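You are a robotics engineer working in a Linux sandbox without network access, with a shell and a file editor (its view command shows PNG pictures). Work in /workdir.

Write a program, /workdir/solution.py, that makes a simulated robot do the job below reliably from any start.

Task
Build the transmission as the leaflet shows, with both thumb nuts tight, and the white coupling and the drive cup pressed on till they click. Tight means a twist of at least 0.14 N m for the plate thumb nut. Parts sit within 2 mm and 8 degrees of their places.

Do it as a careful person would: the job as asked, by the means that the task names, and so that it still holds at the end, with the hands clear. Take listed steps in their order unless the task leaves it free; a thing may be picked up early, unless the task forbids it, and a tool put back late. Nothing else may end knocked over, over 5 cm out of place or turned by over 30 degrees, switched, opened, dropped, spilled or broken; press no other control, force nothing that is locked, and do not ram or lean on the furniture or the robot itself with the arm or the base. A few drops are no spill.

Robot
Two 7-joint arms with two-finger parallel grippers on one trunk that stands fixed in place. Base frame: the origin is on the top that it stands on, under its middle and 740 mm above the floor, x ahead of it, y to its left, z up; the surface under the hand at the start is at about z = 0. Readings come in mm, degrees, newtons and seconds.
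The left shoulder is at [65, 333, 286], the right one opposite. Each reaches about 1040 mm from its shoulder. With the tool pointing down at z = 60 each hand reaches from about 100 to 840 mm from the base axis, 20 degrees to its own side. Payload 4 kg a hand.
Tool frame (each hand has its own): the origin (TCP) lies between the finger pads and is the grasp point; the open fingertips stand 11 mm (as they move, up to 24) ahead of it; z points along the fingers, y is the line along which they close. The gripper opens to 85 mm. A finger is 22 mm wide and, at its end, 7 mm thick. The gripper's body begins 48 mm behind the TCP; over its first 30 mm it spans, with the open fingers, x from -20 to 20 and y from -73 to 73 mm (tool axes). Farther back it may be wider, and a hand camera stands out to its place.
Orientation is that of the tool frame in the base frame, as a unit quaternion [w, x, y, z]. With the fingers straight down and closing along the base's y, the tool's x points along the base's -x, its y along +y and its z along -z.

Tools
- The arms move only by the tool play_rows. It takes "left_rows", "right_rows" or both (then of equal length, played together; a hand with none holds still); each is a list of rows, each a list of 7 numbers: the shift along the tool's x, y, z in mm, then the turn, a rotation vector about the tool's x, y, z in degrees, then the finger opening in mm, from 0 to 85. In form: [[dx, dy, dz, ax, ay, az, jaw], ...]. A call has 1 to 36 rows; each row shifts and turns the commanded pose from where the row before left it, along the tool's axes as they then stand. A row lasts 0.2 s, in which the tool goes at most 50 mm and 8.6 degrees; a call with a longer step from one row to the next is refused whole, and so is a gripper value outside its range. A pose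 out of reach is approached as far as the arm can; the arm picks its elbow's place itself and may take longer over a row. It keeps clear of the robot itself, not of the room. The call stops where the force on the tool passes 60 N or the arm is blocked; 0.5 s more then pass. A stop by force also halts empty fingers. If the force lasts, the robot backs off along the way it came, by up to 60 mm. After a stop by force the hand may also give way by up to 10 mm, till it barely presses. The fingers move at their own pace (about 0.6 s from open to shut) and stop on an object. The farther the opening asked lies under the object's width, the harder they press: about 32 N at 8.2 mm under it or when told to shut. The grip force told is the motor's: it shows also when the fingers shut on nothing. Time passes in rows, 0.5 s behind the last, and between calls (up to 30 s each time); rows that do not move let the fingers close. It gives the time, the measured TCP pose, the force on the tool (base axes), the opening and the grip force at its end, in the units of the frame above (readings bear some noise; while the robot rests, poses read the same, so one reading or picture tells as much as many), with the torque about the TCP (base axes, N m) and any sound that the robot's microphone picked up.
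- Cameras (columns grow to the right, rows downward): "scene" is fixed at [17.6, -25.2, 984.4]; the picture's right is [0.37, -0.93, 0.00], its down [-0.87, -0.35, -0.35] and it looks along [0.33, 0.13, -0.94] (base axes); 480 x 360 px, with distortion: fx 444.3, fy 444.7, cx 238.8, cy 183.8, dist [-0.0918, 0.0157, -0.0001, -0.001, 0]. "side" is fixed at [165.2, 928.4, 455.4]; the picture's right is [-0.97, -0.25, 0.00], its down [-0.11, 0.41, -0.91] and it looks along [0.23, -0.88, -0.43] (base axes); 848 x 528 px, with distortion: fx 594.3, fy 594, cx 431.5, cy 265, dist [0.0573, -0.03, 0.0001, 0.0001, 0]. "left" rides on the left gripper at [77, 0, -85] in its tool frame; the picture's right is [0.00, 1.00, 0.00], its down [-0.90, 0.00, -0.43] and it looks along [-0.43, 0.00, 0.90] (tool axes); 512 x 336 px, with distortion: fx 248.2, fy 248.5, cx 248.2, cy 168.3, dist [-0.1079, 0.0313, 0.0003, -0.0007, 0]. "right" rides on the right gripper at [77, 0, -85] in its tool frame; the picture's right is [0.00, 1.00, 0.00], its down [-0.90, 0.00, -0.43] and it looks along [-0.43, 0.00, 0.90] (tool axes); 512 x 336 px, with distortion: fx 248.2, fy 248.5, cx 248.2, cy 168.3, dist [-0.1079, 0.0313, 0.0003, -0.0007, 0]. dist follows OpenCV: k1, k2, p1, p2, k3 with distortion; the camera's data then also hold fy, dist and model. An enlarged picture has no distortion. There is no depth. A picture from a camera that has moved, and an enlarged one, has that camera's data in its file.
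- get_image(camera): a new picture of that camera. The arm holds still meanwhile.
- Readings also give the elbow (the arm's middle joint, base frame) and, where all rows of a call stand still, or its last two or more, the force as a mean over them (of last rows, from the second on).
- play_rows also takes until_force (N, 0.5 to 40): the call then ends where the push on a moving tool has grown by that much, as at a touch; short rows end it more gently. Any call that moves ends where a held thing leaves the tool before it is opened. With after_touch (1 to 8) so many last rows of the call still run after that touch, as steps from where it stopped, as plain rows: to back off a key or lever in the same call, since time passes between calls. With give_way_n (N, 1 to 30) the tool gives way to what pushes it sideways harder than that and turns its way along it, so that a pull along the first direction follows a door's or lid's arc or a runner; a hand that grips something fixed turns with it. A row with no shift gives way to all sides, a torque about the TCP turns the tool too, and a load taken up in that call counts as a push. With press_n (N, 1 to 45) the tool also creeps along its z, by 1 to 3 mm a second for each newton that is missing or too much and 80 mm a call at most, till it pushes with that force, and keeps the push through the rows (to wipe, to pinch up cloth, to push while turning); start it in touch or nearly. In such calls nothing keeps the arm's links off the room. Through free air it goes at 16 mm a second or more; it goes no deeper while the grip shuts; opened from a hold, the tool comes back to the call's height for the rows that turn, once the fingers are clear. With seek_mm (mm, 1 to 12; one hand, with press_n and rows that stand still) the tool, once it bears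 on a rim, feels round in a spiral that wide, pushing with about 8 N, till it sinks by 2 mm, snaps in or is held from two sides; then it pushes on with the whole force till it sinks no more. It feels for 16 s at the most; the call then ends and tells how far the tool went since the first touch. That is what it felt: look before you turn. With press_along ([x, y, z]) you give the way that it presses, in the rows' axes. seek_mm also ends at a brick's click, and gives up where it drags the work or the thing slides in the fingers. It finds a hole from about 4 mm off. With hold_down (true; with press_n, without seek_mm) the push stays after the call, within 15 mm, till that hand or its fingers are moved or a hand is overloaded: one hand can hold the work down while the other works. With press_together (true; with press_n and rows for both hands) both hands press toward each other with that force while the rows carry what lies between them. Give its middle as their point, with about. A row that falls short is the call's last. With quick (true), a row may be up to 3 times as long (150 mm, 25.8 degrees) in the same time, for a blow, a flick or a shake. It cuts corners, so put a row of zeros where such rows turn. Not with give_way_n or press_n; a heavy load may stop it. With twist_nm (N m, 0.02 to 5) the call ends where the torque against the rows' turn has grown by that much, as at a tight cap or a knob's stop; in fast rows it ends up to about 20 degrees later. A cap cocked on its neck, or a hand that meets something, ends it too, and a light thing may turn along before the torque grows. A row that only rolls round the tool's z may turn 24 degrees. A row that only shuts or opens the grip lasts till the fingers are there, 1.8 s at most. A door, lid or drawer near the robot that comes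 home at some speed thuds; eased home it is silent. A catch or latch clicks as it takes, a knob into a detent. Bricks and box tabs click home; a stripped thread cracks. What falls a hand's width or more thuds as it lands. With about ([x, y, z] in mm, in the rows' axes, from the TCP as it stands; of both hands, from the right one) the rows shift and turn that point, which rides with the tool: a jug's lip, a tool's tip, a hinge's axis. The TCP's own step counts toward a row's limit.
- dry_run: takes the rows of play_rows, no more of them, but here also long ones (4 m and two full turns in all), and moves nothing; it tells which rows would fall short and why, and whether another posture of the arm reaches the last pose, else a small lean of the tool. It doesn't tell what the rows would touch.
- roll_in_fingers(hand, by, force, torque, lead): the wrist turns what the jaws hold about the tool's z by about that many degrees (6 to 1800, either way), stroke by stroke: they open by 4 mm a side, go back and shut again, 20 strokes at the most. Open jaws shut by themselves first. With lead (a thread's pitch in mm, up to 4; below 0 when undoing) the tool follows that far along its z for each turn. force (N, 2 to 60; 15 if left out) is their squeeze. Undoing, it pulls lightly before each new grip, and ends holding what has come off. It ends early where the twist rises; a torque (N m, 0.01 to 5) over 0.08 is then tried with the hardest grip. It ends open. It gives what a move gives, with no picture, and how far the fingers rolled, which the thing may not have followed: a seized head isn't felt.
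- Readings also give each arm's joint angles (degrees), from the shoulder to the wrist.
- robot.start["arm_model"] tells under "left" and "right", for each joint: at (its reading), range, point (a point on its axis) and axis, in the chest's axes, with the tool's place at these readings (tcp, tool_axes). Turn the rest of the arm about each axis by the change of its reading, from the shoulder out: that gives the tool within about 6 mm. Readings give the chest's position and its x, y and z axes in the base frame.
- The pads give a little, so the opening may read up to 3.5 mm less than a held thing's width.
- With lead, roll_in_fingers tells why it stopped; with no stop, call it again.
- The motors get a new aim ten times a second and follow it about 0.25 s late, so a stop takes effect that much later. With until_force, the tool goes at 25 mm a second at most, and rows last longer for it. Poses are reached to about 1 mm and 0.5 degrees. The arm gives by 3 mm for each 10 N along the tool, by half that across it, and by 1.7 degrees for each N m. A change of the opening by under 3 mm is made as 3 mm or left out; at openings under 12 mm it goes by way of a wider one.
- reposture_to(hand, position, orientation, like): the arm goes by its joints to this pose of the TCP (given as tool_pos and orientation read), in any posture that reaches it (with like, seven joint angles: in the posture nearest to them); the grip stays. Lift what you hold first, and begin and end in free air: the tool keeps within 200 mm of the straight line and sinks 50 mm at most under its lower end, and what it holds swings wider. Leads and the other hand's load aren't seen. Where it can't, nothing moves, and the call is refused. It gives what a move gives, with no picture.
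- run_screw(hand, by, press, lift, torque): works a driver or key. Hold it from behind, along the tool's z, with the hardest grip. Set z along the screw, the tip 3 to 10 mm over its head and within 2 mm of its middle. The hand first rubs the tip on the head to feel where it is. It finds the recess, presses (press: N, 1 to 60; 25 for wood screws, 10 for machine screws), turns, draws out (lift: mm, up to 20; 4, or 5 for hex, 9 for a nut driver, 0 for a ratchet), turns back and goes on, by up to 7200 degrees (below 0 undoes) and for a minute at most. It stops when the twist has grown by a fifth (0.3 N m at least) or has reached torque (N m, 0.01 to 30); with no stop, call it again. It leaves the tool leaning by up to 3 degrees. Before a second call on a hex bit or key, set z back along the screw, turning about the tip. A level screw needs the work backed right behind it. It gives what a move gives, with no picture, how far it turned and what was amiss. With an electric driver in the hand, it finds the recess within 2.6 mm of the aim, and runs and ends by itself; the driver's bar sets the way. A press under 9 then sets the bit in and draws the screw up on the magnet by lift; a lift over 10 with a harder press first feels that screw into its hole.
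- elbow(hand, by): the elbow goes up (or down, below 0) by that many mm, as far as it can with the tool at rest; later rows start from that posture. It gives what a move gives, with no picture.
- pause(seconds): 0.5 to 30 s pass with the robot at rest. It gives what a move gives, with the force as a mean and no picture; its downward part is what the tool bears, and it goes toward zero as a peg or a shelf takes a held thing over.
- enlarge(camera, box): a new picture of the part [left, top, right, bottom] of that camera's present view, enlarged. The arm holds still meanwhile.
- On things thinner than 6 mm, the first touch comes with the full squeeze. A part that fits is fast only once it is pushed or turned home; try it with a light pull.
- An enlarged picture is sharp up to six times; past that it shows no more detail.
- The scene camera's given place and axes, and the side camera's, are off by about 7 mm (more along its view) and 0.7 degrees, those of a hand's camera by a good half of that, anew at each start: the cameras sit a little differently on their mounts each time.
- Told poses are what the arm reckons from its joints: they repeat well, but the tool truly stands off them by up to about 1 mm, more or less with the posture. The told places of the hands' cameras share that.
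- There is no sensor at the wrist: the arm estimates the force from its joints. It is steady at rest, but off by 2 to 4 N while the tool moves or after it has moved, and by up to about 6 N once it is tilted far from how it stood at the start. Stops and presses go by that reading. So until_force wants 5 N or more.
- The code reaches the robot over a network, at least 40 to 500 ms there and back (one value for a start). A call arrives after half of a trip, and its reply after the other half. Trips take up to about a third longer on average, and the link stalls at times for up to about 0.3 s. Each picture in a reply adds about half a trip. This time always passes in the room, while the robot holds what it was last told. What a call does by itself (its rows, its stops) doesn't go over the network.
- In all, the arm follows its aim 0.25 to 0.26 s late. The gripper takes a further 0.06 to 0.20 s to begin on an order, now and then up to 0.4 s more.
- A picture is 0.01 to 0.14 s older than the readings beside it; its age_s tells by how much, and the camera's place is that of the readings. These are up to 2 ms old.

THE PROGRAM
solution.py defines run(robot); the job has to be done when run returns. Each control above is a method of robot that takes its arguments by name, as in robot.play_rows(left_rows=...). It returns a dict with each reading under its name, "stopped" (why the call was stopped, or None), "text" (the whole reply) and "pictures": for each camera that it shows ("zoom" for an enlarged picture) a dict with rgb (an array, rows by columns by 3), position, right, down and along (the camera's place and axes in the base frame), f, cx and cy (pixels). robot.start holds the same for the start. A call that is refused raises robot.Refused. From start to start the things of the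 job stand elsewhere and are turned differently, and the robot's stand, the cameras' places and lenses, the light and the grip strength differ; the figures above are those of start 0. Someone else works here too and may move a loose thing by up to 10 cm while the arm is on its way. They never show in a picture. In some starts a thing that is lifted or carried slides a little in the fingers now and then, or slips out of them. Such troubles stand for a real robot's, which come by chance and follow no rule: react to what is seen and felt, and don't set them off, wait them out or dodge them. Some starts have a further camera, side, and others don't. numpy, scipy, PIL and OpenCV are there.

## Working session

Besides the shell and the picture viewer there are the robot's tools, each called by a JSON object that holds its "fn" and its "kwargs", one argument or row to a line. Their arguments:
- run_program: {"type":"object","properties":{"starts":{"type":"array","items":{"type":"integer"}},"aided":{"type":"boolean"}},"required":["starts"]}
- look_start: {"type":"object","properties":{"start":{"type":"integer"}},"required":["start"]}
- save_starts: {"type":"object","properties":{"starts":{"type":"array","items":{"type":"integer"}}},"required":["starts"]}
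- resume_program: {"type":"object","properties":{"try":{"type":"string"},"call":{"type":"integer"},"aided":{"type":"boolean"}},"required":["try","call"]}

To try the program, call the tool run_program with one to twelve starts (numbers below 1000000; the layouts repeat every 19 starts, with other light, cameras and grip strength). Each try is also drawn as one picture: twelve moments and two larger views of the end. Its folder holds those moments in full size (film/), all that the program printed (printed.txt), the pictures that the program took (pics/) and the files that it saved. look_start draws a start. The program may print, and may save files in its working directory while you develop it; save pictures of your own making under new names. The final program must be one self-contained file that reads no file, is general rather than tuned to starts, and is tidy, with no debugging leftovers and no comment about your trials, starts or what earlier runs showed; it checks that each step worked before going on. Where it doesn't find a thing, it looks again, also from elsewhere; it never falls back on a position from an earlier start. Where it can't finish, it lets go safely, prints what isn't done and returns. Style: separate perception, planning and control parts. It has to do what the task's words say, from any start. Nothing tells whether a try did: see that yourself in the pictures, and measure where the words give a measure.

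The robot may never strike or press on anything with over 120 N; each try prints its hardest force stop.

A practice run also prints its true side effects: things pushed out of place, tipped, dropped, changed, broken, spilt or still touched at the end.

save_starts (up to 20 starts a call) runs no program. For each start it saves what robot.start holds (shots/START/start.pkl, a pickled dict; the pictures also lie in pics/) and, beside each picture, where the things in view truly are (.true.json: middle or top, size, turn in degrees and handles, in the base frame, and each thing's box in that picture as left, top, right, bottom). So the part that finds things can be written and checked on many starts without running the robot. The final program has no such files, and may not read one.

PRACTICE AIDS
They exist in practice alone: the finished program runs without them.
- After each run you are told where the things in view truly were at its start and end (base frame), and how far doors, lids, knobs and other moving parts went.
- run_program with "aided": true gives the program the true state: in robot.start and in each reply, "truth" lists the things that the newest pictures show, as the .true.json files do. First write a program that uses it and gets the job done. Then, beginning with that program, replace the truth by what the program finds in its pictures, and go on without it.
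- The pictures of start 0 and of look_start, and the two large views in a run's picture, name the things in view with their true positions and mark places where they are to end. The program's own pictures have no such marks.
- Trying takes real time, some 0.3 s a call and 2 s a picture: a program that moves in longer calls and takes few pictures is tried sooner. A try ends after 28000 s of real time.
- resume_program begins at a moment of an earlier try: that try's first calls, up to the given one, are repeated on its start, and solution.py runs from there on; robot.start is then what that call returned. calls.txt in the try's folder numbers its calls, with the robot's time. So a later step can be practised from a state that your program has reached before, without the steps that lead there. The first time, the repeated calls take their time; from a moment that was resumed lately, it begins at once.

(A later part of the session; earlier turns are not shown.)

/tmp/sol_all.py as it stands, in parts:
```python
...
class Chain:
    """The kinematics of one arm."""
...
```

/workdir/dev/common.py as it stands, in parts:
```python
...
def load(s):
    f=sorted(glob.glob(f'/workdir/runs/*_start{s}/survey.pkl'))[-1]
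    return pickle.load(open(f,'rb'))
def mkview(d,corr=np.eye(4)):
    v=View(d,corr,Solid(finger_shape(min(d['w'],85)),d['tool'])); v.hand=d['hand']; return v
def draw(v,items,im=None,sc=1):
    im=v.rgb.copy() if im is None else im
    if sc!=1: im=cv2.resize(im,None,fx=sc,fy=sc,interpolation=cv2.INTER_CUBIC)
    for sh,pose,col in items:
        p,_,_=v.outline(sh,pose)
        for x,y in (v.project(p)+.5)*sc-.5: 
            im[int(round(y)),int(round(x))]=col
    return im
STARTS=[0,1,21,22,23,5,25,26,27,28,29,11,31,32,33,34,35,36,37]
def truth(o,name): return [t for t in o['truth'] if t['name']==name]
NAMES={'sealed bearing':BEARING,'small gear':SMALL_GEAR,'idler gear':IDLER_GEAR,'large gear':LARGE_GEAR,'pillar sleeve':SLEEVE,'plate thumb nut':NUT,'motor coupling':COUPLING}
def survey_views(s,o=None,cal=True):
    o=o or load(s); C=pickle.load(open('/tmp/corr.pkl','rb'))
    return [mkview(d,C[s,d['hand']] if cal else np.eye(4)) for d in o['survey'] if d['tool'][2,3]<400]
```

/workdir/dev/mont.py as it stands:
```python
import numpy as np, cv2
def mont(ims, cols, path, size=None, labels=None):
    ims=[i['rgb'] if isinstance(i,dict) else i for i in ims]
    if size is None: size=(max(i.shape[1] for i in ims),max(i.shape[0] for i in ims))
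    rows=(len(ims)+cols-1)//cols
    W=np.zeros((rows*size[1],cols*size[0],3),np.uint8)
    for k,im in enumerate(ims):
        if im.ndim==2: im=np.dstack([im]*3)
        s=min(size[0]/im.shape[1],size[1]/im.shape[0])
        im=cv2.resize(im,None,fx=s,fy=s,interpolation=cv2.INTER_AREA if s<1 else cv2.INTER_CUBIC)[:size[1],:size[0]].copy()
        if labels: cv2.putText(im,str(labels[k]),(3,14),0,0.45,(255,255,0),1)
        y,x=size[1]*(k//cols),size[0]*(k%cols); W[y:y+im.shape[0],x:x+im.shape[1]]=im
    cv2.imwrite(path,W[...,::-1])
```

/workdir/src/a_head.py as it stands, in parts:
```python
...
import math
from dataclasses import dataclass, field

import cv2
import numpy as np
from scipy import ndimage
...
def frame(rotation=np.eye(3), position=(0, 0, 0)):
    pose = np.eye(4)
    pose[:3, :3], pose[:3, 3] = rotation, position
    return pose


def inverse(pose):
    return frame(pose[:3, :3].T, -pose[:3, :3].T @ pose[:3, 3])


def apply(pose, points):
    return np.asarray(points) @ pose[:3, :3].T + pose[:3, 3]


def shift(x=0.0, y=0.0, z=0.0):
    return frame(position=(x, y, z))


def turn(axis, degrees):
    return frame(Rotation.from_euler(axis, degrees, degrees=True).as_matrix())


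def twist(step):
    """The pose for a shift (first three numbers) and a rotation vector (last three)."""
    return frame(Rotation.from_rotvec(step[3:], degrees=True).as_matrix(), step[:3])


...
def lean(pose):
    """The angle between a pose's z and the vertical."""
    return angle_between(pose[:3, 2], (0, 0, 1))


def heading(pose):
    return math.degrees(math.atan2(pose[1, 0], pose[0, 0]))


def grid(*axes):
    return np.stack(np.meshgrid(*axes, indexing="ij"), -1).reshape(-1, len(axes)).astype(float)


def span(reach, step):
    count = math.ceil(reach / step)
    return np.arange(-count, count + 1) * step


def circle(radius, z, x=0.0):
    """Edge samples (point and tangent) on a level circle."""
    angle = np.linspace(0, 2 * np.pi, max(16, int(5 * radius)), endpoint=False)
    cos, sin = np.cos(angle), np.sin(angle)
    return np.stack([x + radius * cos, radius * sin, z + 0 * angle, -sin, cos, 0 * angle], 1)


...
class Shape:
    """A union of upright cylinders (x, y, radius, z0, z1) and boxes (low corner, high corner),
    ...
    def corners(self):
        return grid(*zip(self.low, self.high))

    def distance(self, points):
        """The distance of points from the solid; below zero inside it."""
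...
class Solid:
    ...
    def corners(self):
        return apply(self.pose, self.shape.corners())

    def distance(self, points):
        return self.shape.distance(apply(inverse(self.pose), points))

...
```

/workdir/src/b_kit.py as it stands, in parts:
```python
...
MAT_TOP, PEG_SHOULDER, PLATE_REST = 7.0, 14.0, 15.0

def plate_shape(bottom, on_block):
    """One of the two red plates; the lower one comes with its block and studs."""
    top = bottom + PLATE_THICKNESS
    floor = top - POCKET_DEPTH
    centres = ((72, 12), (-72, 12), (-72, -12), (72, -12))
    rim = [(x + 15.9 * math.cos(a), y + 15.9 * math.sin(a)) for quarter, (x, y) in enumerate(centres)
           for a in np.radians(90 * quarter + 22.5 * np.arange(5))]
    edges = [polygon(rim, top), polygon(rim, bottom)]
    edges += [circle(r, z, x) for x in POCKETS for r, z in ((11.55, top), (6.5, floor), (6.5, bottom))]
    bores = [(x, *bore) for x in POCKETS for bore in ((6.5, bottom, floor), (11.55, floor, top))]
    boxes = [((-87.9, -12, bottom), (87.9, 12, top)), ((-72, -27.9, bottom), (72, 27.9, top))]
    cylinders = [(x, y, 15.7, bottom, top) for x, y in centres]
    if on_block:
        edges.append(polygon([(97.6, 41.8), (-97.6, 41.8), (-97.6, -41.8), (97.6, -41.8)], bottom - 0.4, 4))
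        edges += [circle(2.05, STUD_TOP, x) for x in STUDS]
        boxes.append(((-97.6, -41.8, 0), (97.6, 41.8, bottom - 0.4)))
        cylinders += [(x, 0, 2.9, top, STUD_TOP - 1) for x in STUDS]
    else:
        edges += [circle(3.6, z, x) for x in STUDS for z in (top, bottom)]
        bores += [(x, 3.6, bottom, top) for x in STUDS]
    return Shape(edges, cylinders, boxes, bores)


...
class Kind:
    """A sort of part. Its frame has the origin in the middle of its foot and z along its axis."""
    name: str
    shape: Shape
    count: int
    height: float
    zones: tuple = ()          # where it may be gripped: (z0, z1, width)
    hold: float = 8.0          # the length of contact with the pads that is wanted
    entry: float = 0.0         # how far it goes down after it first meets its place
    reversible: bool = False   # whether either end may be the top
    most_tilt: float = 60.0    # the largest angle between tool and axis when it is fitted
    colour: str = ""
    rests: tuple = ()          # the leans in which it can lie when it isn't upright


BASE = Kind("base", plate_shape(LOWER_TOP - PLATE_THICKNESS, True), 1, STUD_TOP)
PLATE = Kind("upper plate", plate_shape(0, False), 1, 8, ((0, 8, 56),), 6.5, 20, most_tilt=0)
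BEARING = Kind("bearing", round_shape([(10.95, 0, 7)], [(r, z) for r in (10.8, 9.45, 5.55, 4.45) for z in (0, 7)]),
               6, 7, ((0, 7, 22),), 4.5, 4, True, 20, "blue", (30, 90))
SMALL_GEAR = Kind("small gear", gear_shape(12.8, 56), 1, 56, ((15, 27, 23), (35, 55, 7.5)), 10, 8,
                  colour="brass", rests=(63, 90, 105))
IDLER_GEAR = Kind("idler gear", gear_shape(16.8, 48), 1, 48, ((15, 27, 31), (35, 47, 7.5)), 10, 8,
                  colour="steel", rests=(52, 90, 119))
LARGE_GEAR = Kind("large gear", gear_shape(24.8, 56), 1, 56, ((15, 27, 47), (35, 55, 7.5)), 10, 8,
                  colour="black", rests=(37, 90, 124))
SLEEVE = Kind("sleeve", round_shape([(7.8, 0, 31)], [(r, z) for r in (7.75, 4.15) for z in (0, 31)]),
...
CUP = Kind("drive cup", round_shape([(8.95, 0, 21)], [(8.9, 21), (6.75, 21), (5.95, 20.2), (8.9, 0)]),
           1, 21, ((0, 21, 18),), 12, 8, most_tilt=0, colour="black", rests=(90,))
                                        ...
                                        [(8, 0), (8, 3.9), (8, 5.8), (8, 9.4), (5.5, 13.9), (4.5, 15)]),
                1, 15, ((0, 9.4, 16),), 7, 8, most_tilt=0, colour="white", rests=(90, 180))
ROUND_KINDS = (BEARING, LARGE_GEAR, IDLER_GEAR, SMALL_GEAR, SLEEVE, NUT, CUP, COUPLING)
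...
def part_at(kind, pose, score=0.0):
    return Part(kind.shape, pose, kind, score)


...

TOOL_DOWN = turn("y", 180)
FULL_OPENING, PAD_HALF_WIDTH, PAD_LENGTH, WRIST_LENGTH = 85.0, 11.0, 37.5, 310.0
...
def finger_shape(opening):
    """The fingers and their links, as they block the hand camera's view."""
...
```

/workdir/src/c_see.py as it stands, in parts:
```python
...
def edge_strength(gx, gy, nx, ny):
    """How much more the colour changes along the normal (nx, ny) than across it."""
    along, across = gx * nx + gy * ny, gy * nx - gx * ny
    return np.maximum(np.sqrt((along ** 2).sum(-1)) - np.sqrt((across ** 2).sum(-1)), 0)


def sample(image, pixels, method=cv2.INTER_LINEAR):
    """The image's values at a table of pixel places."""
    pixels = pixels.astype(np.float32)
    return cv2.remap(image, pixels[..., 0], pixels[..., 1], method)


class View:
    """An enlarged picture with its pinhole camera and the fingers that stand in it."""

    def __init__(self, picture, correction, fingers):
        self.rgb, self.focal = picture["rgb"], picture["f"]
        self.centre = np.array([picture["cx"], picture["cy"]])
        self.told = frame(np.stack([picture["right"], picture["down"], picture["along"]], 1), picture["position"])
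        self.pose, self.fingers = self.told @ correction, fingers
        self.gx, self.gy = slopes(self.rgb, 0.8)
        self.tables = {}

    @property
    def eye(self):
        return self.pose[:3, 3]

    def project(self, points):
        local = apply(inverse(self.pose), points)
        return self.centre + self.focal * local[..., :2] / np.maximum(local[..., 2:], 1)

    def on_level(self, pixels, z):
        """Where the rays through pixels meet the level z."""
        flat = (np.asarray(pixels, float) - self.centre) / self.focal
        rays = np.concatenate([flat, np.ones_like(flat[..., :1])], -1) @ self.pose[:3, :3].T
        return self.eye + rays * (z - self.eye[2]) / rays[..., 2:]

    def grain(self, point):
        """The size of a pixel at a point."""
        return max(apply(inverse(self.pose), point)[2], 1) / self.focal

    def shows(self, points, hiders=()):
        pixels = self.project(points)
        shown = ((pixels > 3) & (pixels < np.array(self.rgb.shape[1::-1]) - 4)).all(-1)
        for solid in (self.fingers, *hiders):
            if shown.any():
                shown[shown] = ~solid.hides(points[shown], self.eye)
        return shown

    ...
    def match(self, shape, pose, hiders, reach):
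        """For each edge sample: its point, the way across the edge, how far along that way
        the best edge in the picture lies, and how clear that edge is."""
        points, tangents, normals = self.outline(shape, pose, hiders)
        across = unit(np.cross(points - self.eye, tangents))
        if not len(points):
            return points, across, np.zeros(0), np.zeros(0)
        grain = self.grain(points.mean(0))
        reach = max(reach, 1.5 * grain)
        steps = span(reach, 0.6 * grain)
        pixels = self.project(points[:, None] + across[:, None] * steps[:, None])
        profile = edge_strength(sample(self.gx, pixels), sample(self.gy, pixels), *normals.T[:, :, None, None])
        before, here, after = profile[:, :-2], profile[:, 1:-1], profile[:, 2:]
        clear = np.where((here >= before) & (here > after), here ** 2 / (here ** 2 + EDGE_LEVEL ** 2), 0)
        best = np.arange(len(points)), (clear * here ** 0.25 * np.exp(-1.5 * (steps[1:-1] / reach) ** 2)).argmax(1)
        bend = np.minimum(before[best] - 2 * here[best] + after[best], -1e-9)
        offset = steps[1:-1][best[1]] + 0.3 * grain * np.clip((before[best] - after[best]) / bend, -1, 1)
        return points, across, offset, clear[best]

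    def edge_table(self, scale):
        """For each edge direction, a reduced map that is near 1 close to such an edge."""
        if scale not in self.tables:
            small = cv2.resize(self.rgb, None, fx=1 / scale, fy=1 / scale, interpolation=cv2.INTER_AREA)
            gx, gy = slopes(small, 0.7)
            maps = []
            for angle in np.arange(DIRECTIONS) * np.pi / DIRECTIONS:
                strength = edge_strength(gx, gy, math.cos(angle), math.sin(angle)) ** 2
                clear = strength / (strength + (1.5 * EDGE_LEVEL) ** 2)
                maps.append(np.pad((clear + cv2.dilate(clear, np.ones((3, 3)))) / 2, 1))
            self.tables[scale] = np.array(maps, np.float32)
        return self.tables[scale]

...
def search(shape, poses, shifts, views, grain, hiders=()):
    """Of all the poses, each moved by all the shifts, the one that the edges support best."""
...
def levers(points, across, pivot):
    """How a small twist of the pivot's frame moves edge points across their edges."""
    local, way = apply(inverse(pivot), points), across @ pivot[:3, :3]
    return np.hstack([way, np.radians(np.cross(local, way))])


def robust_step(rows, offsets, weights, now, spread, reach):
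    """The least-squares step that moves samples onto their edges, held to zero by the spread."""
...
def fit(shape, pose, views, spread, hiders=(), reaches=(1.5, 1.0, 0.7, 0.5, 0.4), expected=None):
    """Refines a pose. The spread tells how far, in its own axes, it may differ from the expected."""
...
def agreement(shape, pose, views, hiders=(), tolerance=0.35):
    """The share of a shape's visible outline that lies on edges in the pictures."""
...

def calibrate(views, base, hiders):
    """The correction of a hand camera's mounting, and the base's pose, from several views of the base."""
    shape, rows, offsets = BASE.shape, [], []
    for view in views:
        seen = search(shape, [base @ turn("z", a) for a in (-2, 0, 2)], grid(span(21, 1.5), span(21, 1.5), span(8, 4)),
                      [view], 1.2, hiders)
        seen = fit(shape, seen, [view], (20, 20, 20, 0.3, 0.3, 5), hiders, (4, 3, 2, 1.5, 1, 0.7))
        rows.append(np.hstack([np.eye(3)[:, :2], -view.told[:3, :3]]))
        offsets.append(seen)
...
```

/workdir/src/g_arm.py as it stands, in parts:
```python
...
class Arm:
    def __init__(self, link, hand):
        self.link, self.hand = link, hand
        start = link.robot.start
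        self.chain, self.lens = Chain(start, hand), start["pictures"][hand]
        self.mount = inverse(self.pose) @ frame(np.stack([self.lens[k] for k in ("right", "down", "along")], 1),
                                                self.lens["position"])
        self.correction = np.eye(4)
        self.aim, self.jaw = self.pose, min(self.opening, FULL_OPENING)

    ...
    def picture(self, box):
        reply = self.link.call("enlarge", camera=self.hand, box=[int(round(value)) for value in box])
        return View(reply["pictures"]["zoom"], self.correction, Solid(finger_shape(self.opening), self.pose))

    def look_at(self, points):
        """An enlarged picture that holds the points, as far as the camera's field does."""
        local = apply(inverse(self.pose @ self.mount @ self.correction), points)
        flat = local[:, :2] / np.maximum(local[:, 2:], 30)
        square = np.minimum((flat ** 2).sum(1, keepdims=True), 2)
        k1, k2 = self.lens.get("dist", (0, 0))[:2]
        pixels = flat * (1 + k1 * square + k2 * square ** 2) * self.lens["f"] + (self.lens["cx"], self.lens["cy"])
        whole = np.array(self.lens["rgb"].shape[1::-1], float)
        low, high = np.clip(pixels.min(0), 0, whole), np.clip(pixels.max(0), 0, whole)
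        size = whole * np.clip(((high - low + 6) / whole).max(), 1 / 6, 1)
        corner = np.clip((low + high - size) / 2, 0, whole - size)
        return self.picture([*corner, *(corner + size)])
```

View /tmp/a.png

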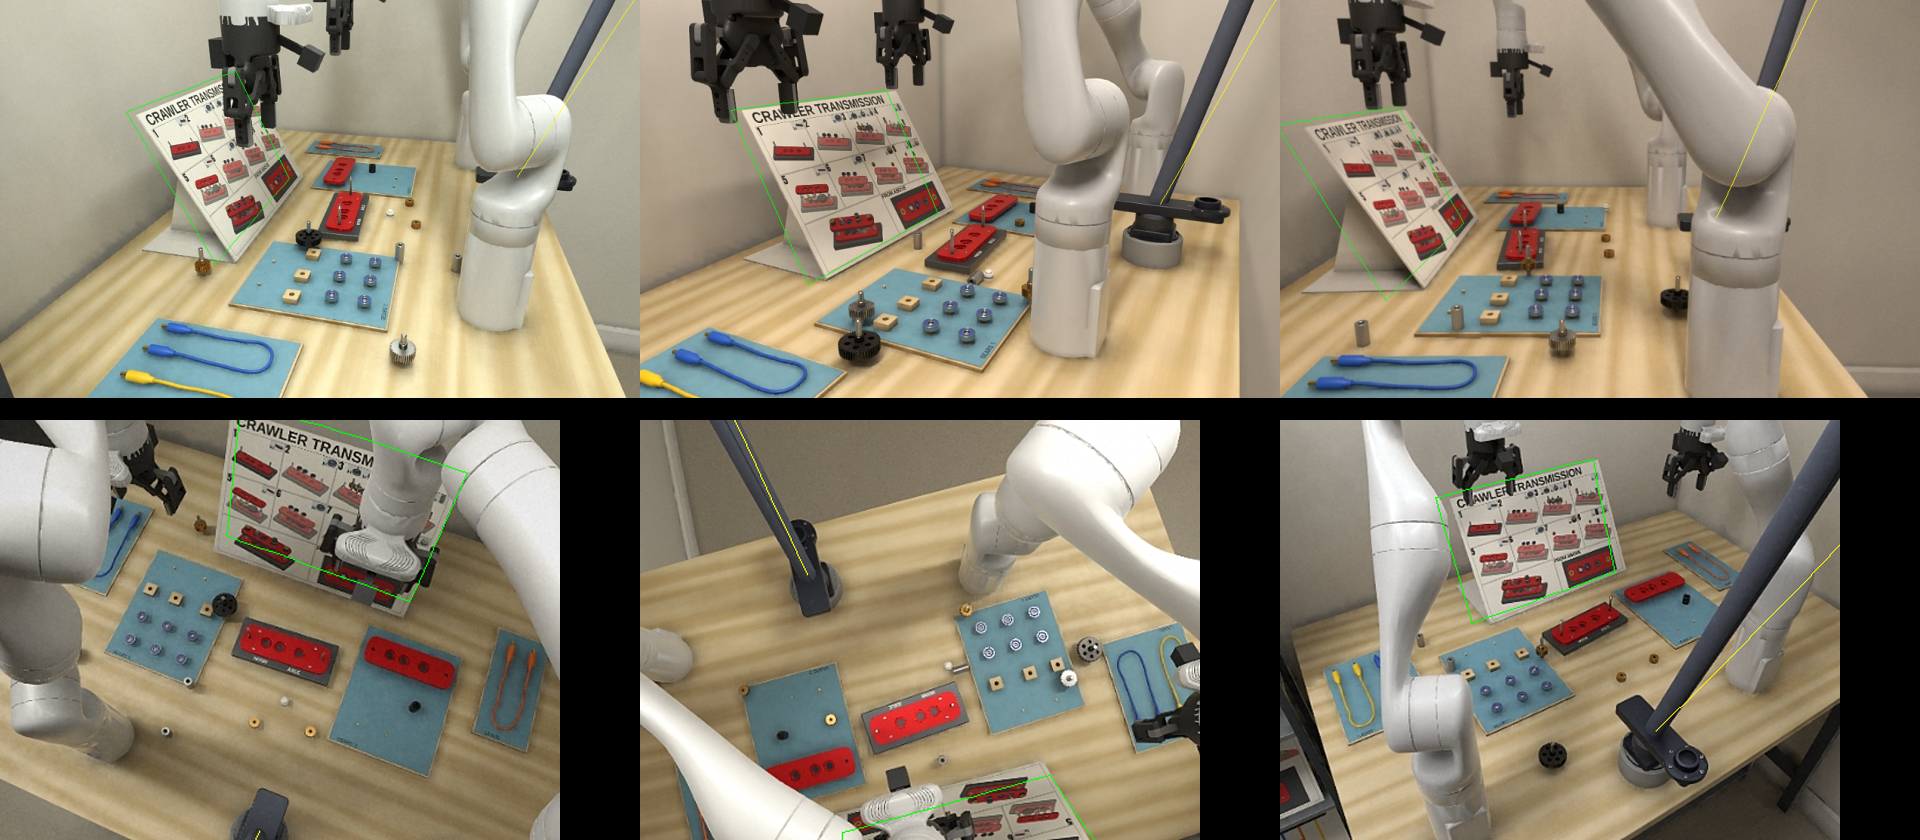

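```bash
cd /workdir; python3 - <<'EOF'
import re
s=open('src/c_see.py').read()
s=s.replace('''    def __init__(self, picture, correction, fingers):
        self.rgb, self.focal = picture["rgb"], picture["f"]
        self.centre = np.array([picture["cx"], picture["cy"]])
        self.told = frame(np.stack([picture["right"], picture["down"], picture["along"]], 1), picture["position"])
        self.pose, self.fingers = self.told @ correction, fingers
        self.gx, self.gy = slopes(self.rgb, 0.8)
        self.tables = {}

    @property
    def eye(self):
''','''    def __init__(self, picture, camera, fingers):
        self.rgb, self.focal = picture["rgb"], picture["f"]
        self.centre = np.array([picture["cx"], picture["cy"]])
        self.told, self.camera, self.fingers = camera_pose(picture), camera, fingers
        self.tables = {}

    @cached_property
    def slopes(self):
        return slopes(self.rgb, 0.8)

    @cached_property
    def colours(self):
        return colour_classes(self.rgb, self.camera.wood)

    @property
    def pose(self):
        return self.told @ self.camera.correction

    @property
    def eye(self):
''')
s=s.replace('''edge_strength(sample(self.gx, pixels), sample(self.gy, pixels), *normals.T[:, :, None, None])''','''edge_strength(*(sample(slope, pixels) for slope in self.slopes), *normals.T[:, :, None, None])''')
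s=s.replace('''class View:
''','''def tints(rgb):
    """The logarithms of red and of blue over green."""
    soft = cv2.GaussianBlur(rgb, (0, 0), 0.8).astype(np.float32) + 4
    return np.log(soft[..., ::2] / soft[..., 1:2])


def wood_tint(views):
    """The tint of the table, as the commonest one in pictures of it."""
    found = np.concatenate([tints(view.rgb)[::4, ::4].reshape(-1, 2) for view in views])
    tint = np.median(found, 0)
    for _ in range(4):
        tint = np.median(found[np.linalg.norm(found - tint, axis=1) < 0.12], 0)
    return tint


def colour_classes(rgb, wood):
    """Sorts the pixels by their tint against the table's, which takes the camera's colour cast out."""
    red, blue = np.moveaxis(tints(rgb) - wood, -1, 0)
    light = rgb[..., 1]
    classes = np.full(light.shape, Colour.OTHER, np.uint8)
    classes[(abs(red + 0.1) < 0.13) & (abs(blue - 0.25) < 0.2)] = Colour.GREY
    classes[(abs(red) < 0.25) & (blue < -0.1)] = Colour.BRASS
    classes[(abs(red) < 0.09) & (blue > -0.18) & (blue < 0.12)] = Colour.WOOD
    classes[(red < -0.1) & (blue > 0.5)] = Colour.BLUE
    classes[np.hypot(red + 0.39, blue - 0.34) < 0.14] = Colour.MAT
    bare = light[(classes == Colour.WOOD) | (classes == Colour.MAT)]
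    usual = np.median(bare) if len(bare) > 500 else 150
    classes[(classes == Colour.GREY) & (light > 0.85 * usual)] = Colour.WHITE
    classes[light < 0.36 * usual] = Colour.BLACK
    classes[(red > 0.3) & (blue > 0)] = Colour.RED
    return classes


def camera_pose(picture):
    return frame(np.stack([picture["right"], picture["down"], picture["along"]], 1), picture["position"])


class Camera:
    """A hand camera: its lens, its mounting on the tool and the tint that the table has in it."""

    def __init__(self, picture, tool):
        self.lens, self.mount = picture, inverse(tool) @ camera_pose(picture)
        self.correction, self.wood = np.eye(4), None

    def box_around(self, points, tool):
        """The part of the picture that holds the points, as far as the camera's field does."""
        local = apply(inverse(tool @ self.mount @ self.correction), points)
        flat = local[:, :2] / np.maximum(local[:, 2:], 30)
        square = np.minimum((flat ** 2).sum(1, keepdims=True), 2)
        k1, k2 = self.lens.get("dist", (0, 0))[:2]
        pixels = flat * (1 + k1 * square + k2 * square ** 2) * self.lens["f"] + (self.lens["cx"], self.lens["cy"])
        whole = np.array(self.lens["rgb"].shape[1::-1], float)
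        low, high = np.clip(pixels.min(0), 0, whole), np.clip(pixels.max(0), 0, whole)
        size = whole * np.clip(((high - low + 6) / whole).max(), 1 / 6, 1)
        corner = np.clip((low + high - size) / 2, 0, whole - size)
        return [*corner, *(corner + size)]


class View:
''')
s=s.replace('''    def edge_table(self, scale):''','''    def silhouette(self, shape, pose):
        """The pixels that a round part covers."""
        covered = np.zeros(self.rgb.shape[:2], np.uint8)
        for _, _, radius, z0, z1 in shape.cylinders:
            rims = apply(pose, np.vstack([circle(radius, z0), circle(radius, z1)])[:, :3])
            cv2.fillConvexPoly(covered, cv2.convexHull(np.round(self.project(rims)).astype(np.int32)), 1)
        return covered

    def edge_table(self, scale):''')
i=s.index('def calibrate')
s=s[:i]+'''def calibrate(camera, views, base, hiders):
    """Corrects a hand camera's mounting from several views of the base. Returns the base's pose."""
    shape, shifts, seen = BASE.shape, grid(span(21, 1.5), span(21, 1.5), span(8, 4)), []
    camera.correction = np.eye(4)
    for view in views:
        rough = search(shape, [base @ turn("z", a) for a in (-2, 0, 2)], shifts, [view], 1.2, hiders)
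        seen.append(fit(shape, rough, [view], (20, 20, 20, 0.3, 0.3, 5), hiders, (4, 3, 2, 1.5, 1, 0.7)))
    rows = np.vstack([np.hstack([np.eye(3)[:, :2], -view.told[:3, :3]]) for view in views])
    places = np.concatenate([pose[:3, 3] for pose in seen])
    trust = np.ones(len(places))
    for _ in range(5):
        solution = np.linalg.lstsq(rows * trust[:, None], places * trust, rcond=None)[0]
        trust = 1 / np.hypot(1, rows @ solution - places)
    spin = np.median([heading(inverse(base) @ pose) for pose in seen])
    level = shift(*solution[:2]) @ turn("z", heading(base) + spin)
    state = np.r_[np.zeros(6), solution[2:], np.zeros(3)]
    spread = (20, 20, 0.05, 0.01, 0.01, 5, 10, 10, 10, 0.5, 0.5, 0.5)
    for reach in (3, 2.5, 2, 1.5, 1, 0.7, 0.6, 0.5):
        base, camera.correction, found = level @ twist(state[:6]), twist(state[6:]), []
        for view in views:
            points, across, offsets, weights = view.match(shape, base, hiders, reach)
            rows = np.hstack([levers(points, across, base), -levers(points, across, view.pose)])
            found.append((rows, offsets, weights))
        state = state + robust_step(*map(np.concatenate, zip(*found)), state, spread, reach)
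    camera.correction = twist(state[6:])
    return level @ twist(state[:6])


'''
open('src/c_see.py','w').write(s)

s=open('src/a_head.py').read()
s=s.replace('''from dataclasses import dataclass, field
''','''from dataclasses import dataclass, field
from enum import IntEnum
from functools import cache, cached_property
''')
open('src/a_head.py','w').write(s)

s=open('src/b_kit.py').read()
s=s.replace('''

def plate_shape(''','''

Colour = IntEnum("Colour", "WOOD MAT RED BLUE BRASS WHITE GREY BLACK OTHER", start=0)


def plate_shape(''',1)
s=s.replace('''    colour: str = ""
''','''    colours: tuple = ()        # its own colour first, then those that glare and shade give it
''')
s=s.replace('20, "blue", (30, 90))','20, (Colour.BLUE, *STEEL, Colour.WOOD), (30, 90))')
s=s.replace('colour="brass"','colours=BRASS').replace('colour="steel"','colours=STEEL').replace('colour="black"','colours=BLACK').replace('colour="white"','colours=(Colour.WHITE, Colour.GREY)')
s=s.replace('''BASE = Kind(''','''STEEL = (Colour.GREY, Colour.WHITE, Colour.BLACK)
BRASS = (Colour.BRASS, Colour.WHITE, Colour.BLACK, Colour.WOOD)
BLACK = (Colour.BLACK, Colour.GREY)
BASE = Kind(''',1)
s=s.replace('''TOOL_DOWN = turn''','''def box(low, high, pose=np.eye(4)):
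    return Solid(Shape(boxes=[(low, high)]), pose)


def post(radius, bottom, top, pose):
    return Solid(Shape(cylinders=[(0, 0, radius, bottom, top)]), pose)


def leaflet_stand(foot, width):
    """The leaning leaflet and the room behind it, from the middle of its front edge."""
    return box((0, -width / 2, -20), (250, width / 2, 305), foot @ turn("y", 25))


COLUMNS = {hand: Solid(Shape(cylinders=[(0, 0, 48, 0, 200), (0, 0, 64, 200, 345)]), shift(60, y))
           for hand, y in (("left", 330), ("right", -330))}
MAST = [post(47, 0, 85, shift()), box((-110, -28, 80), (77, 28, 108)), post(22, 0, 1000, shift(z=105) @ turn("y", -14))]
TOOL_DOWN = turn''')
open('src/b_kit.py','w').write(s)

s=open('src/g_arm.py').read()
s=s.replace('''        self.chain, self.lens = Chain(start, hand), start["pictures"][hand]
        self.mount = inverse(self.pose) @ frame(np.stack([self.lens[k] for k in ("right", "down", "along")], 1),
                                                self.lens["position"])
        self.correction = np.eye(4)
''','''        self.chain, self.camera = Chain(start, hand), Camera(start["pictures"][hand], self.pose)
''')
s=s.replace('self.correction, Solid(finger','self.camera, Solid(finger')
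i=s.index('        """An enlarged picture that holds the points')
s=s[:i]+'''        return self.picture(self.camera.box_around(points, self.pose))


'''
open('src/g_arm.py','w').write(s)
EOF
cat > src/d_scene.py <<'EOF'
# ======================================================================================
# Perception: what lies on the table
# ======================================================================================

CELL = 2.0
CLUTTER_TOP = 19.0
SURE, LIKELY = 0.45, 0.2  # scores of a part that needs no second guess, and of one that counts at all


@dataclass(eq=False)
class Scene:
    """What is known of the table and the things on it."""
    right: float = -430.0  # the table's edges, beyond which there may be walls
    left: float = 430.0
    far: float = 600.0
    leaflet: Solid = None
    mats: list = field(default_factory=list)
    clutter: list = field(default_factory=list)
    base: np.ndarray = None
    loose: list = field(default_factory=list)
    slots: list = field(default_factory=leaflet_steps)

    def floor(self, points):
        """The height of the table or mat under points."""
        level = np.zeros(points.shape[:-1])
        for mat in self.mats:
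            level[mat.distance(points * (1, 1, 0) + (0, 0, 1)) <= 0] = MAT_TOP
        return level

    def assembly(self):
        if self.base is None:
            return []
        return [part_at(BASE, self.base)] + [part_at(s.kind, s.pose(self.base)) for s in self.slots if s.filled]

    def fixtures(self):
        return [*COLUMNS.values(), *MAST] + [self.leaflet] * (self.leaflet is not None)

    def needed(self, kind):
        return sum(slot.kind is kind and not slot.filled for slot in self.slots)

    def missing(self, kind):
        return self.needed(kind) - sum(part.kind is kind for part in self.loose)


class Overhead:
    """A map of the table, with each colour's share of the views that show a cell."""

    def __init__(self, views, hiders):
        xs, ys = np.arange(-40, 720, CELL), np.arange(-780, 780, CELL)
        self.cells = grid(xs, ys, [MAT_TOP]).reshape(len(xs), len(ys), 3)
        votes = np.zeros((len(Colour), len(xs) * len(ys)), np.float32)
        flat = self.cells.reshape(-1, 3)
        for view in views:
            shown = np.flatnonzero(view.shows(flat, hiders))
            columns, rows = np.round(view.project(flat[shown])).astype(int).T
            votes[view.colours[rows, columns], shown] += 1 / view.grain(view.on_level(view.centre, 0)) ** 2
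        votes = votes.reshape(-1, len(xs), len(ys))
        self.seen = votes.sum(0) > 0
        self.shares = votes / np.maximum(votes.sum(0), 1e-6)
        self.bare = self.shares[Colour.WOOD] + self.shares[Colour.MAT] > 0.55

    def blobs(self, mask, thinnest, smallest):
        """The cells of each patch in a mask, the largest first."""
        size = round(thinnest / CELL)
        labels, _ = ndimage.label(ndimage.binary_opening(mask, np.ones((size, size))))
        found = [self.cells[where][labels[where] == number]
                 for number, where in enumerate(ndimage.find_objects(labels), 1)]
        return sorted((cells for cells in found if len(cells) * CELL ** 2 >= smallest), key=len, reverse=True)

    def on_table(self, scene):
        x, y = self.cells[..., 0], self.cells[..., 1]
        return self.seen & (y > scene.right + 8) & (y < scene.left - 8) & (x < scene.far - 8)


def rectangle(cells):
    """The pose (x along the long side), length and width of the smallest rectangle round cells."""
    (x, y), (length, width), angle = cv2.minAreaRect(cells[:, :2].astype(np.float32))
    if width > length:
        length, width, angle = width, length, angle + 90
    return shift(x, y) @ turn("z", angle), length + CELL, width + CELL


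def slab(cells, rim, top):
    pose, length, width = rectangle(cells)
    return box((-length / 2 - rim, -width / 2 - rim, -10), (length / 2 + rim, width / 2 + rim, top), pose)


def read_room(scene, views):
    """Finds the table's edges, the mats and the leaflet."""
    chart = Overhead(views, [*COLUMNS.values(), *MAST])

    def extent(axis, share):
        bare = chart.bare.sum(1 - axis) / np.maximum(chart.seen.sum(1 - axis), 50)
        places = np.moveaxis(chart.cells, axis, 0)[ndimage.median_filter(bare, 9) > share, 0, axis]
        return places.min(), places.max()

    (scene.right, scene.left), scene.far = extent(1, 0.45), extent(0, 0.25)[1]
    teal = ndimage.binary_closing(chart.shares[Colour.MAT] >= 0.5, np.ones((5, 5)))
    scene.mats = [slab(cells, 2.5, MAT_TOP) for cells in chart.blobs(teal, 6, 5000)]
    for cells in chart.blobs(chart.on_table(scene) & ~chart.bare, 10, 24000)[:1]:
        rows = np.unique(cells[:, 1])
        front = np.array([cells[cells[:, 1] == y, 0].min() for y in rows])
        slope = np.median((front[40:] - front[:-40]) / (rows[40:] - rows[:-40]))
        offset = np.median(front - slope * rows)
        edge = rows[abs(front - slope * rows - offset) < 10]
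        middle = (edge[0] + edge[-1]) / 2
        foot = shift(offset + slope * middle - 2, middle) @ turn("z", -math.degrees(math.atan(slope)))
        scene.leaflet = leaflet_stand(foot, (edge[-1] - edge[0]) * math.hypot(1, slope) + 8)


def views_of(point, views, hiders=(), most=3):
    """The views that show a place best: those with the finest grain that hold its surroundings too."""
    around = point + grid((-14, 0, 14), (-14, 0, 14), (0, 15))
    shares = [view.shows(around, hiders).mean() for view in views]
    ranked = sorted((view.grain(point) / share ** 3, k) for k, (view, share) in enumerate(zip(views, shares))
                    if share > 0.4)
    return [views[k] for _, k in ranked[:most]]


def find_plate(kind, views, scene, hiders):
    """The base or the loose upper plate: the red patch that its outline fits best."""
    chart, best = Overhead(views, hiders), None
    for cells in chart.blobs(ndimage.binary_closing(chart.shares[Colour.RED] >= 0.4, np.ones((5, 5))), 10, 3000):
        rough, _, _ = rectangle(cells)
        ends = apply(rough, [(-60, 0, 20), (0, 0, 20), (60, 0, 20)])
        chosen = list(dict.fromkeys(view for end in ends for view in views_of(end, views, hiders, 2)))
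        levels = [0] if kind is BASE else [PLATE_REST, scene.floor(ends).max()]
        for level, flip in itertools.product(levels, (0, 180)):
            poses = [shift(z=level) @ rough @ turn("z", flip + a) for a in span(4, 2)]
            pose = search(kind.shape, poses, grid(span(24, 2), span(24, 2), [0]), chosen, 2, hiders)
            pose = fit(kind.shape, pose, chosen, (5, 5, 0.3, 0.1, 0.1, 3), hiders, (4, 3, 2, 1.5, 1))
            score = agreement(kind.shape, pose, chosen, hiders, 2 if kind is BASE else 1)
            if score > (best.score if best else LIKELY):
                best = part_at(kind, pose, score)
    return best


def colour_match(kind, pose, views):
    """How well a part's silhouette holds its colours and stands out from its surroundings."""
    fitting, own, apart = [], [], []
    for view in views:
        covered = view.silhouette(kind.shape, pose)
        size = 2 * max(1, round(1.2 / view.grain(pose[:3, 3]))) + 1
        grown = cv2.dilate(covered, np.ones((size, size)))
        inside = view.colours[covered > 0]
        outside = view.colours[cv2.dilate(grown, np.ones((size, size))) > grown]
        if len(inside) > 50 and len(outside):
            fitting.append(np.isin(inside, kind.colours).mean())
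            own.append((inside == kind.colours[0]).mean())
            apart.append(np.isin(outside, (Colour.WOOD, Colour.MAT, Colour.RED)).mean())
    if not own:
        return 0.0
    proof = min(max(own) / 0.25, 1)
    return np.mean(fitting) * (0.6 + 0.4 * proof) * (0.3 + 0.7 * np.mean(apart))


def rated(kind, pose, views, hiders):
    return part_at(kind, pose, agreement(kind.shape, pose, views, hiders) * colour_match(kind, pose, views))


def seek_upright(kind, cells, views, scene, hiders):
    """The best upright pose of a kind with its axis through one of the cells."""
    middle = cells.mean(0) * (1, 1, 0)
    levels = set(scene.floor(middle + grid(span(12, 6), span(12, 6), [0]))) | ({PEG_SHOULDER} if kind is BEARING else set())
    found = []
    for level in levels:
        pose = search(kind.shape, [shift(*middle[:2], level)], cells * (1, 1, 0) - middle, views, 1.2, hiders)
        pose = fit(kind.shape, pose, views, (3, 3, 0.3, 0.2, 0.2, 1), hiders, (2, 1.5, 1, 0.7))
        found.append(rated(kind, pose, views, hiders))
    return max(found, key=lambda part: part.score)


def seek_fallen(kind, cells, views, scene, hiders):
    """The best pose of a kind that lies or leans with its middle over one of the cells."""
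    middle, found = cells.mean(0) * (1, 1, 0), []
    for tilt in kind.rests:
        poses = []
        for way in range(0, 360, 15):
            pose = shift(*middle) @ turn("z", way) @ turn("y", tilt) @ shift(*-kind.shape.middle)
            rims = apply(pose, kind.shape.edges[:, :3])
            poses.append(shift(z=(scene.floor(rims) - rims[:, 2]).max()) @ pose)
        pose = search(kind.shape, poses, cells * (1, 1, 0) - middle, views[:2], 1.5, hiders)
        pose = fit(kind.shape, pose, views, (3, 3, 3, 12, 12, 1), hiders, (3, 2.5, 2, 1.5, 1.2, 1, 0.7))
        found.append(rated(kind, pose, views, hiders))
    return max(found, key=lambda part: part.score)


def find_round_parts(scene, views, wanted):
    """Adds the small parts that the views show to the scene, as many of each kind as are wanted."""
    wanted, tried = dict(wanted), {}
    while any(wanted.values()):
        hiders = scene.fixtures() + scene.assembly() + scene.loose
        chart, guesses = Overhead(views, hiders), []
        for cells in chart.blobs(chart.on_table(scene) & ~chart.bare, 6, 90):
            near = [solid for solid in hiders if solid.distance(cells).min() < 60]
            chosen = views_of(cells.mean(0), views, near)
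            if rectangle(cells)[1] < 130 and chosen:
                key = cells.tobytes()
                if key not in tried:
                    tried[key] = guess_parts([k for k in wanted if wanted[k]], cells, chosen, scene, near)
                guesses += tried[key]
        added = []
        for part in sorted(guesses, key=lambda part: -part.score):
            clear = all(other.distance(part.middle) > 4 for other in scene.loose)
            if wanted[part.kind] and clear and part.score > max(LIKELY, 0.6 * added[0].score if added else 0):
                wanted[part.kind] -= 1
                scene.loose.append(part)
                added.append(part)
        if not added:
            break


def guess_parts(kinds, cells, views, scene, hiders):
    """Poses of the kinds that could account for a patch of cells."""
    reach = np.unique((cells[:, None] + grid((-8, 0, 8), (-8, 0, 8), [0])).reshape(-1, 3), axis=0)
    guesses = [seek_upright(kind, reach, views, scene, hiders) for kind in kinds]
    if max(part.score for part in guesses) < SURE and len(cells) * CELL ** 2 > 150:
        guesses += [seek_fallen(kind, reach, views, scene, hiders) for kind in kinds]
    return guesses


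def read_clutter(scene, views):
    """Notes whatever else stands on the mats or the table: holders, pegs and leads."""
    chart = Overhead(views, scene.fixtures() + scene.assembly() + scene.loose)
    on_mat = np.zeros(chart.seen.shape, bool)
    for mat in scene.mats:
        on_mat |= mat.distance(chart.cells - (0, 0, 8)) < -7
    odd = chart.blobs(chart.seen & on_mat & (chart.shares[Colour.WOOD] > 0.3), 2, 8)
    odd += chart.blobs(chart.on_table(scene) & ~chart.bare, 6, 150)
    scene.clutter = [slab(cells, 0, CLUTTER_TOP) for cells in odd]
    scene.clutter += [post(5, 0, PEG_SHOULDER + BEARING.height - 0.5, part.pose @ shift(z=-PEG_SHOULDER))
                      for part in scene.loose if part.kind is BEARING and part.pose[2, 3] > PEG_SHOULDER - 2]


EOF
cd dev; python3 - <<'EOF'
s=open('common.py').read()
i=s.index('def mkview'); j=s.index('def draw')
s=s[:i]+'''class Cam:
    def __init__(s,c=np.eye(4),wood=None): s.correction=c; s.wood=wood
def mkview(d,cam=None):
    v=View(d,cam or Cam(),Solid(finger_shape(min(d['w'],85)),d['tool'])); v.hand=d['hand']; return v
'''+s[j:]
i=s.index('def survey_views')
s=s[:i]+'''def survey_views(s,o=None,cal=True):
    o=o or load(s); C=pickle.load(open('/workdir/dev/corr.pkl','rb'))
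    cams={h:Cam(C[s,h] if cal else np.eye(4)) for h in ('left','right')}
    V=[mkview(d,cams[d['hand']]) for d in o['survey'] if d['tool'][2,3]<400]
    for h in cams: cams[h].wood=wood_tint([v for v in V if v.hand==h])
    return V
PAL=np.array([(200,170,120),(80,150,160),(220,0,0),(0,0,255),(255,160,0),(255,255,255),(130,130,130),(0,0,0),(255,0,255)],np.uint8)
def chart_image(ch,solids=(),sc=2):
    im=PAL[ch.shares.argmax(0)]*ch.seen[...,None]
    im=cv2.resize(im,None,fx=sc,fy=sc,interpolation=cv2.INTER_NEAREST).copy()
    for so,col in solids:
        c=so.corners(); p=np.stack([(c[:,1]+780)/CELL,(c[:,0]+40)/CELL],1)*sc
        cv2.polylines(im,[cv2.convexHull(p.astype(np.int32))],True,col,1)
    return im[::-1,::-1].copy()
'''
open('common.py','w').write(s)
EOF
cp /tmp/corr.pkl corr.pkl
cat > scene_test.py <<'EOF'
from common import *
S=[int(a) for a in sys.argv[1:]] or STARTS
ims=[]
for s in S:
    o=load(s); t0=time.time(); V=survey_views(s,o,False); sc=Scene()
    read_room(sc,V); t1=time.time()
    b=find_plate(BASE,V,sc,sc.fixtures()); tb=truth(o,'transmission base')[0]; t2=time.time()
    msg=f'{s}: bounds {sc.right:.0f} {sc.left:.0f} {sc.far:.0f} mats {len(sc.mats)} leaf {sc.leaflet.pose[:2,3].round()} {sc.leaflet.shape.high[1]*2:.0f} {heading(sc.leaflet.pose):.1f} base {(b.pose[:2,3]-tb["centre"][:2]).round()} {heading(b.pose)-tb["yaw"]:.1f} {b.score:.2f}'
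    V=survey_views(s,o); read_room(sc,V); sc.base=shift(*tb['centre'][:2])@turn('z',tb['yaw'])
    p=find_plate(PLATE,V,sc,sc.fixtures()+sc.assembly()); sc.loose.append(p); tp=truth(o,'upper plate')[0]; t3=time.time()
    msg+=f' plate {(p.middle-tp["centre"]).round()} {heading(p.pose)-tp["yaw"]:.1f} {p.score:.2f}'
    find_round_parts(sc,V,{k:k.count for k in ROUND_KINDS}); t4=time.time(); read_clutter(sc,V)
    print(msg,'clutter',len(sc.clutter),'t',np.diff([t0,t1,t2,t3,t4,time.time()]).round(1))
    line=''
    for t in o['truth']:
        k=NAMES.get(t['name'])
        if not k: continue
        c=[q for q in sc.loose if q.kind is k and np.linalg.norm(q.middle-t['centre'])<8]
        if not c: line+=f' MISS {k.name} {t["centre"]} {t["tilt"]};'; continue
        q=c[0]; e=np.linalg.norm(q.middle-t['centre']); dl=lean(q.pose)-t['tilt']
        line+=f' {k.name[:4]} {q.score:.2f}'+(f' !e{e:.0f}' if e>3 else '')+(f' !lean{lean(q.pose):.0f}/{t["tilt"]}' if abs(dl)>1.5 else '')
    print('   ',line,[(q.kind.name,q.middle.round().tolist(),round(q.score,2)) for q in sc.loose if q.kind is CUP or not any(np.linalg.norm(q.middle-t['centre'])<8 and NAMES.get(t['name'],PLATE) is q.kind for t in o['truth'])])
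    pickle.dump(sc,open(f'/tmp/scene{s}.pkl','wb'))
    if len(S)<5: ims.append(chart_image(Overhead(V,sc.fixtures()),[(m,(0,255,0)) for m in sc.mats+[sc.leaflet]]+[(m,(255,255,0)) for m in sc.loose]+[(m,(255,0,255)) for m in sc.clutter]))
if ims: mont(ims,1,'/tmp/a.png')
EOF
python3 scene_test.py 1 28
```

```text
1: bounds -574 638 614 mats 4 leaf [478.  17.] 430 0.0 base [ 3. -4.] 0.2 0.87 plate [ 1. -1.  0.] 0.1 0.89 clutter 30 t [ 1.9  2.1  4.1 30.9  3.4]
     bear 0.52 bear 0.55 bear 0.54 bear 0.60 bear 0.62 bear 0.53 smal 0.49 idle 0.31 larg 0.49 slee 0.37 !e5 MISS sleeve [238.0, -34.0, 16.0] 0; thum 0.54 thum 0.48 coup 0.55 [('drive cup', [319.0, -236.0, 18.0], np.float64(0.6))]
28: bounds -620 596 612 mats 4 leaf [485.  22.] 432 -1.4 base [-2.  4.] -0.0 0.88 plate [1. 2. 0.] 0.2 0.91 clutter 24 t [ 1.8  2.2  4.2 32.2  3.3]
     bear 0.64 bear 0.66 bear 0.66 bear 0.73 bear 0.71 bear 0.74 smal 0.41 idle 0.43 larg 0.41 MISS sleeve [261.0, 326.0, 23.0] 0; MISS sleeve [316.0, 175.0, 23.0] 0; thum 0.49 thum 0.51 coup 0.55 !lean163/0 [('drive cup', [321.0, -274.0, 18.0], np.float64(0.6))]
```

View /tmp/a.png

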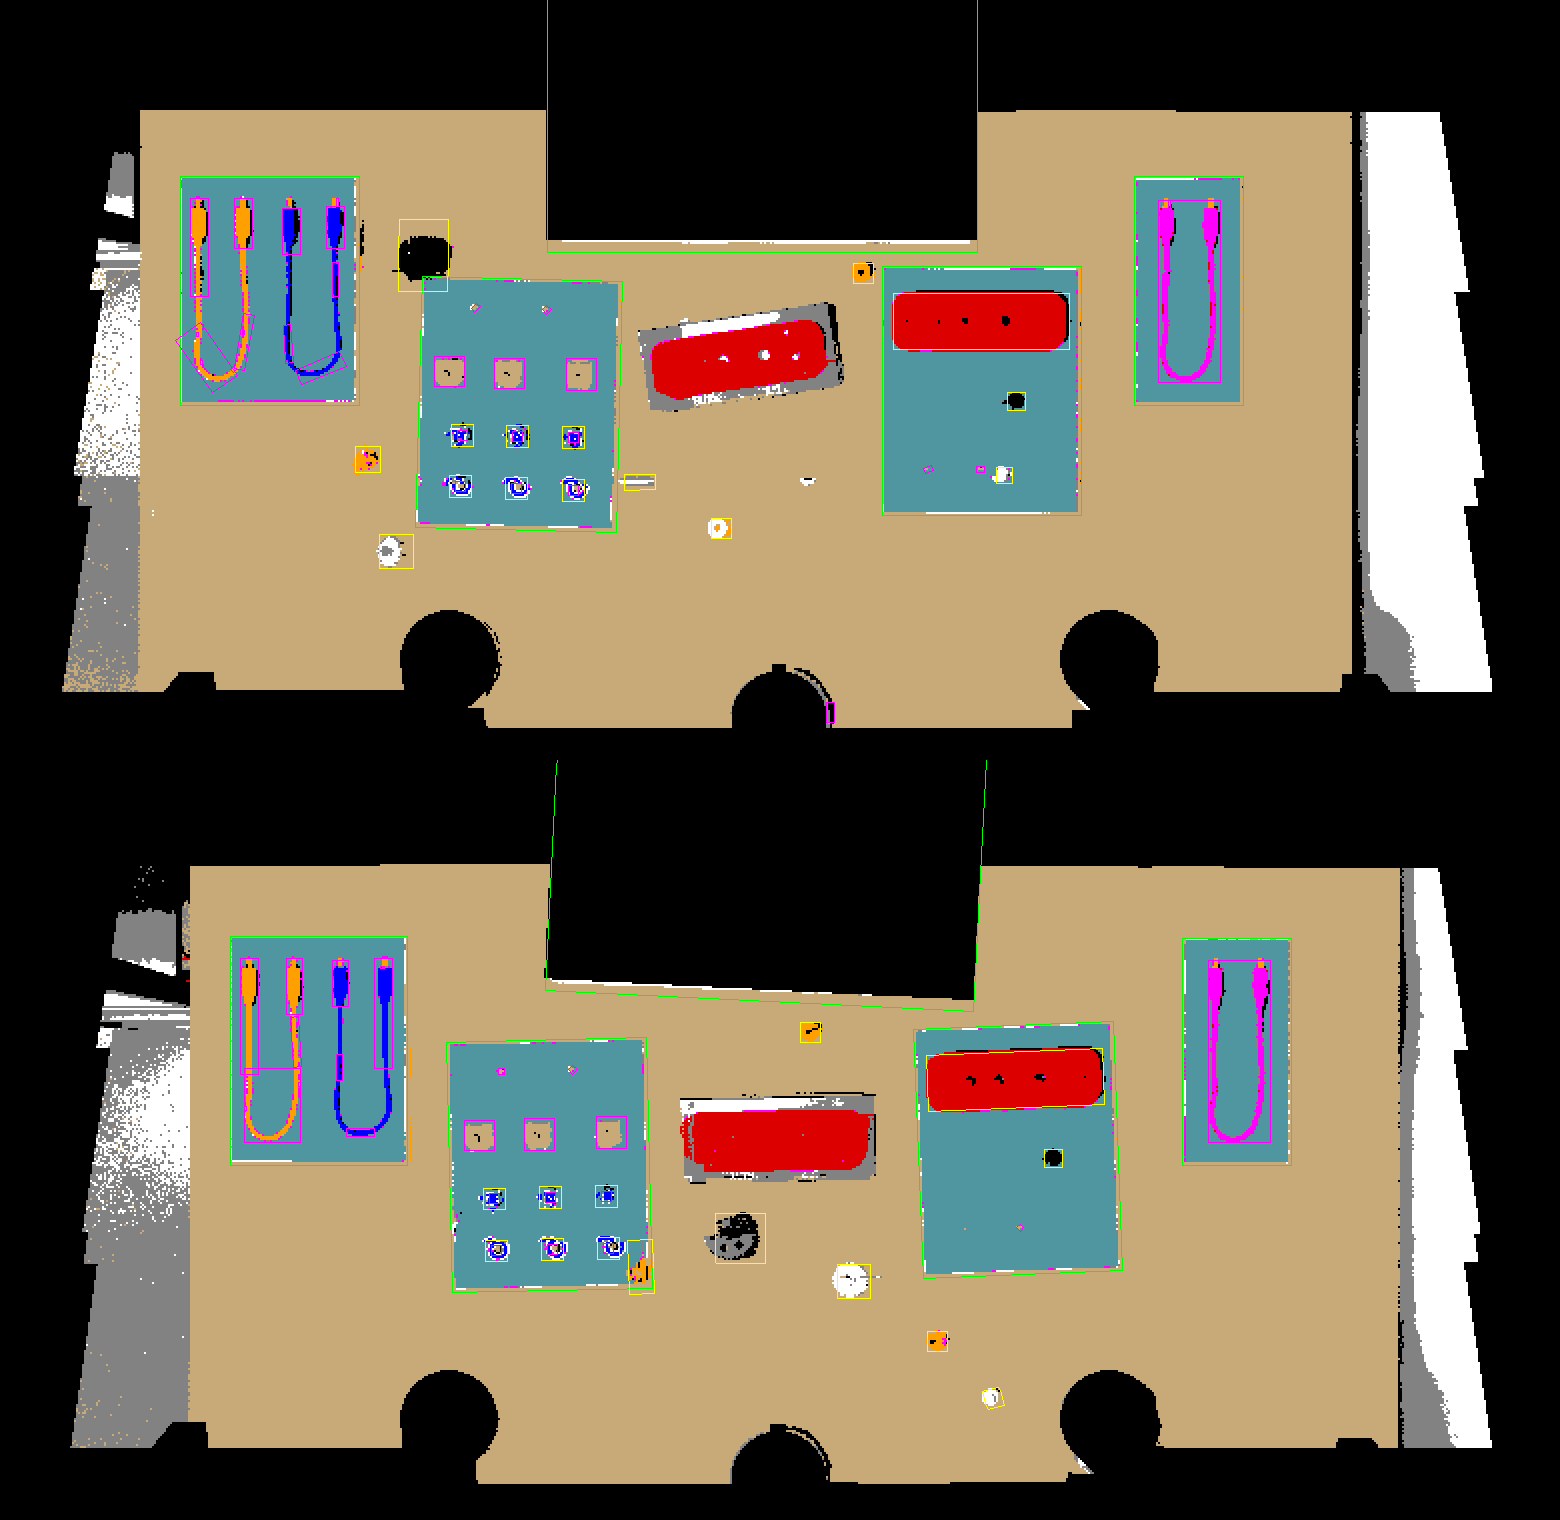

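```bash
cd /workdir/dev; cat > crops.py <<'EOF'
from common import *
ims=[];lab=[]
for s,pts in ((1,[(238,-34,16),(237,143,8),(168,386,24)]),(28,[(261,326,23),(316,175,23),(82,-214,8)]),(27,[(245,403,8)]),(11,[(282,-357,11)])):
    V=survey_views(s)
    for p in pts:
        p=np.array(p,float); W=views_of(p,V)
        for k in range(3):
            if k>=len(W): ims+=[np.zeros((10,10,3),np.uint8)]*2; lab+=['','']; continue
            v=W[k]; c=v.project(p)
            for im in (v.rgb,PAL[v.colours]):
                ims.append(cv2.getRectSubPix(im,(90,90),tuple(np.round(c).astype(float)))); lab.append(s)
mont(ims,12,'/tmp/a.png',(150,150),lab)
EOF
python3 crops.py
```

```text
(no output)
```

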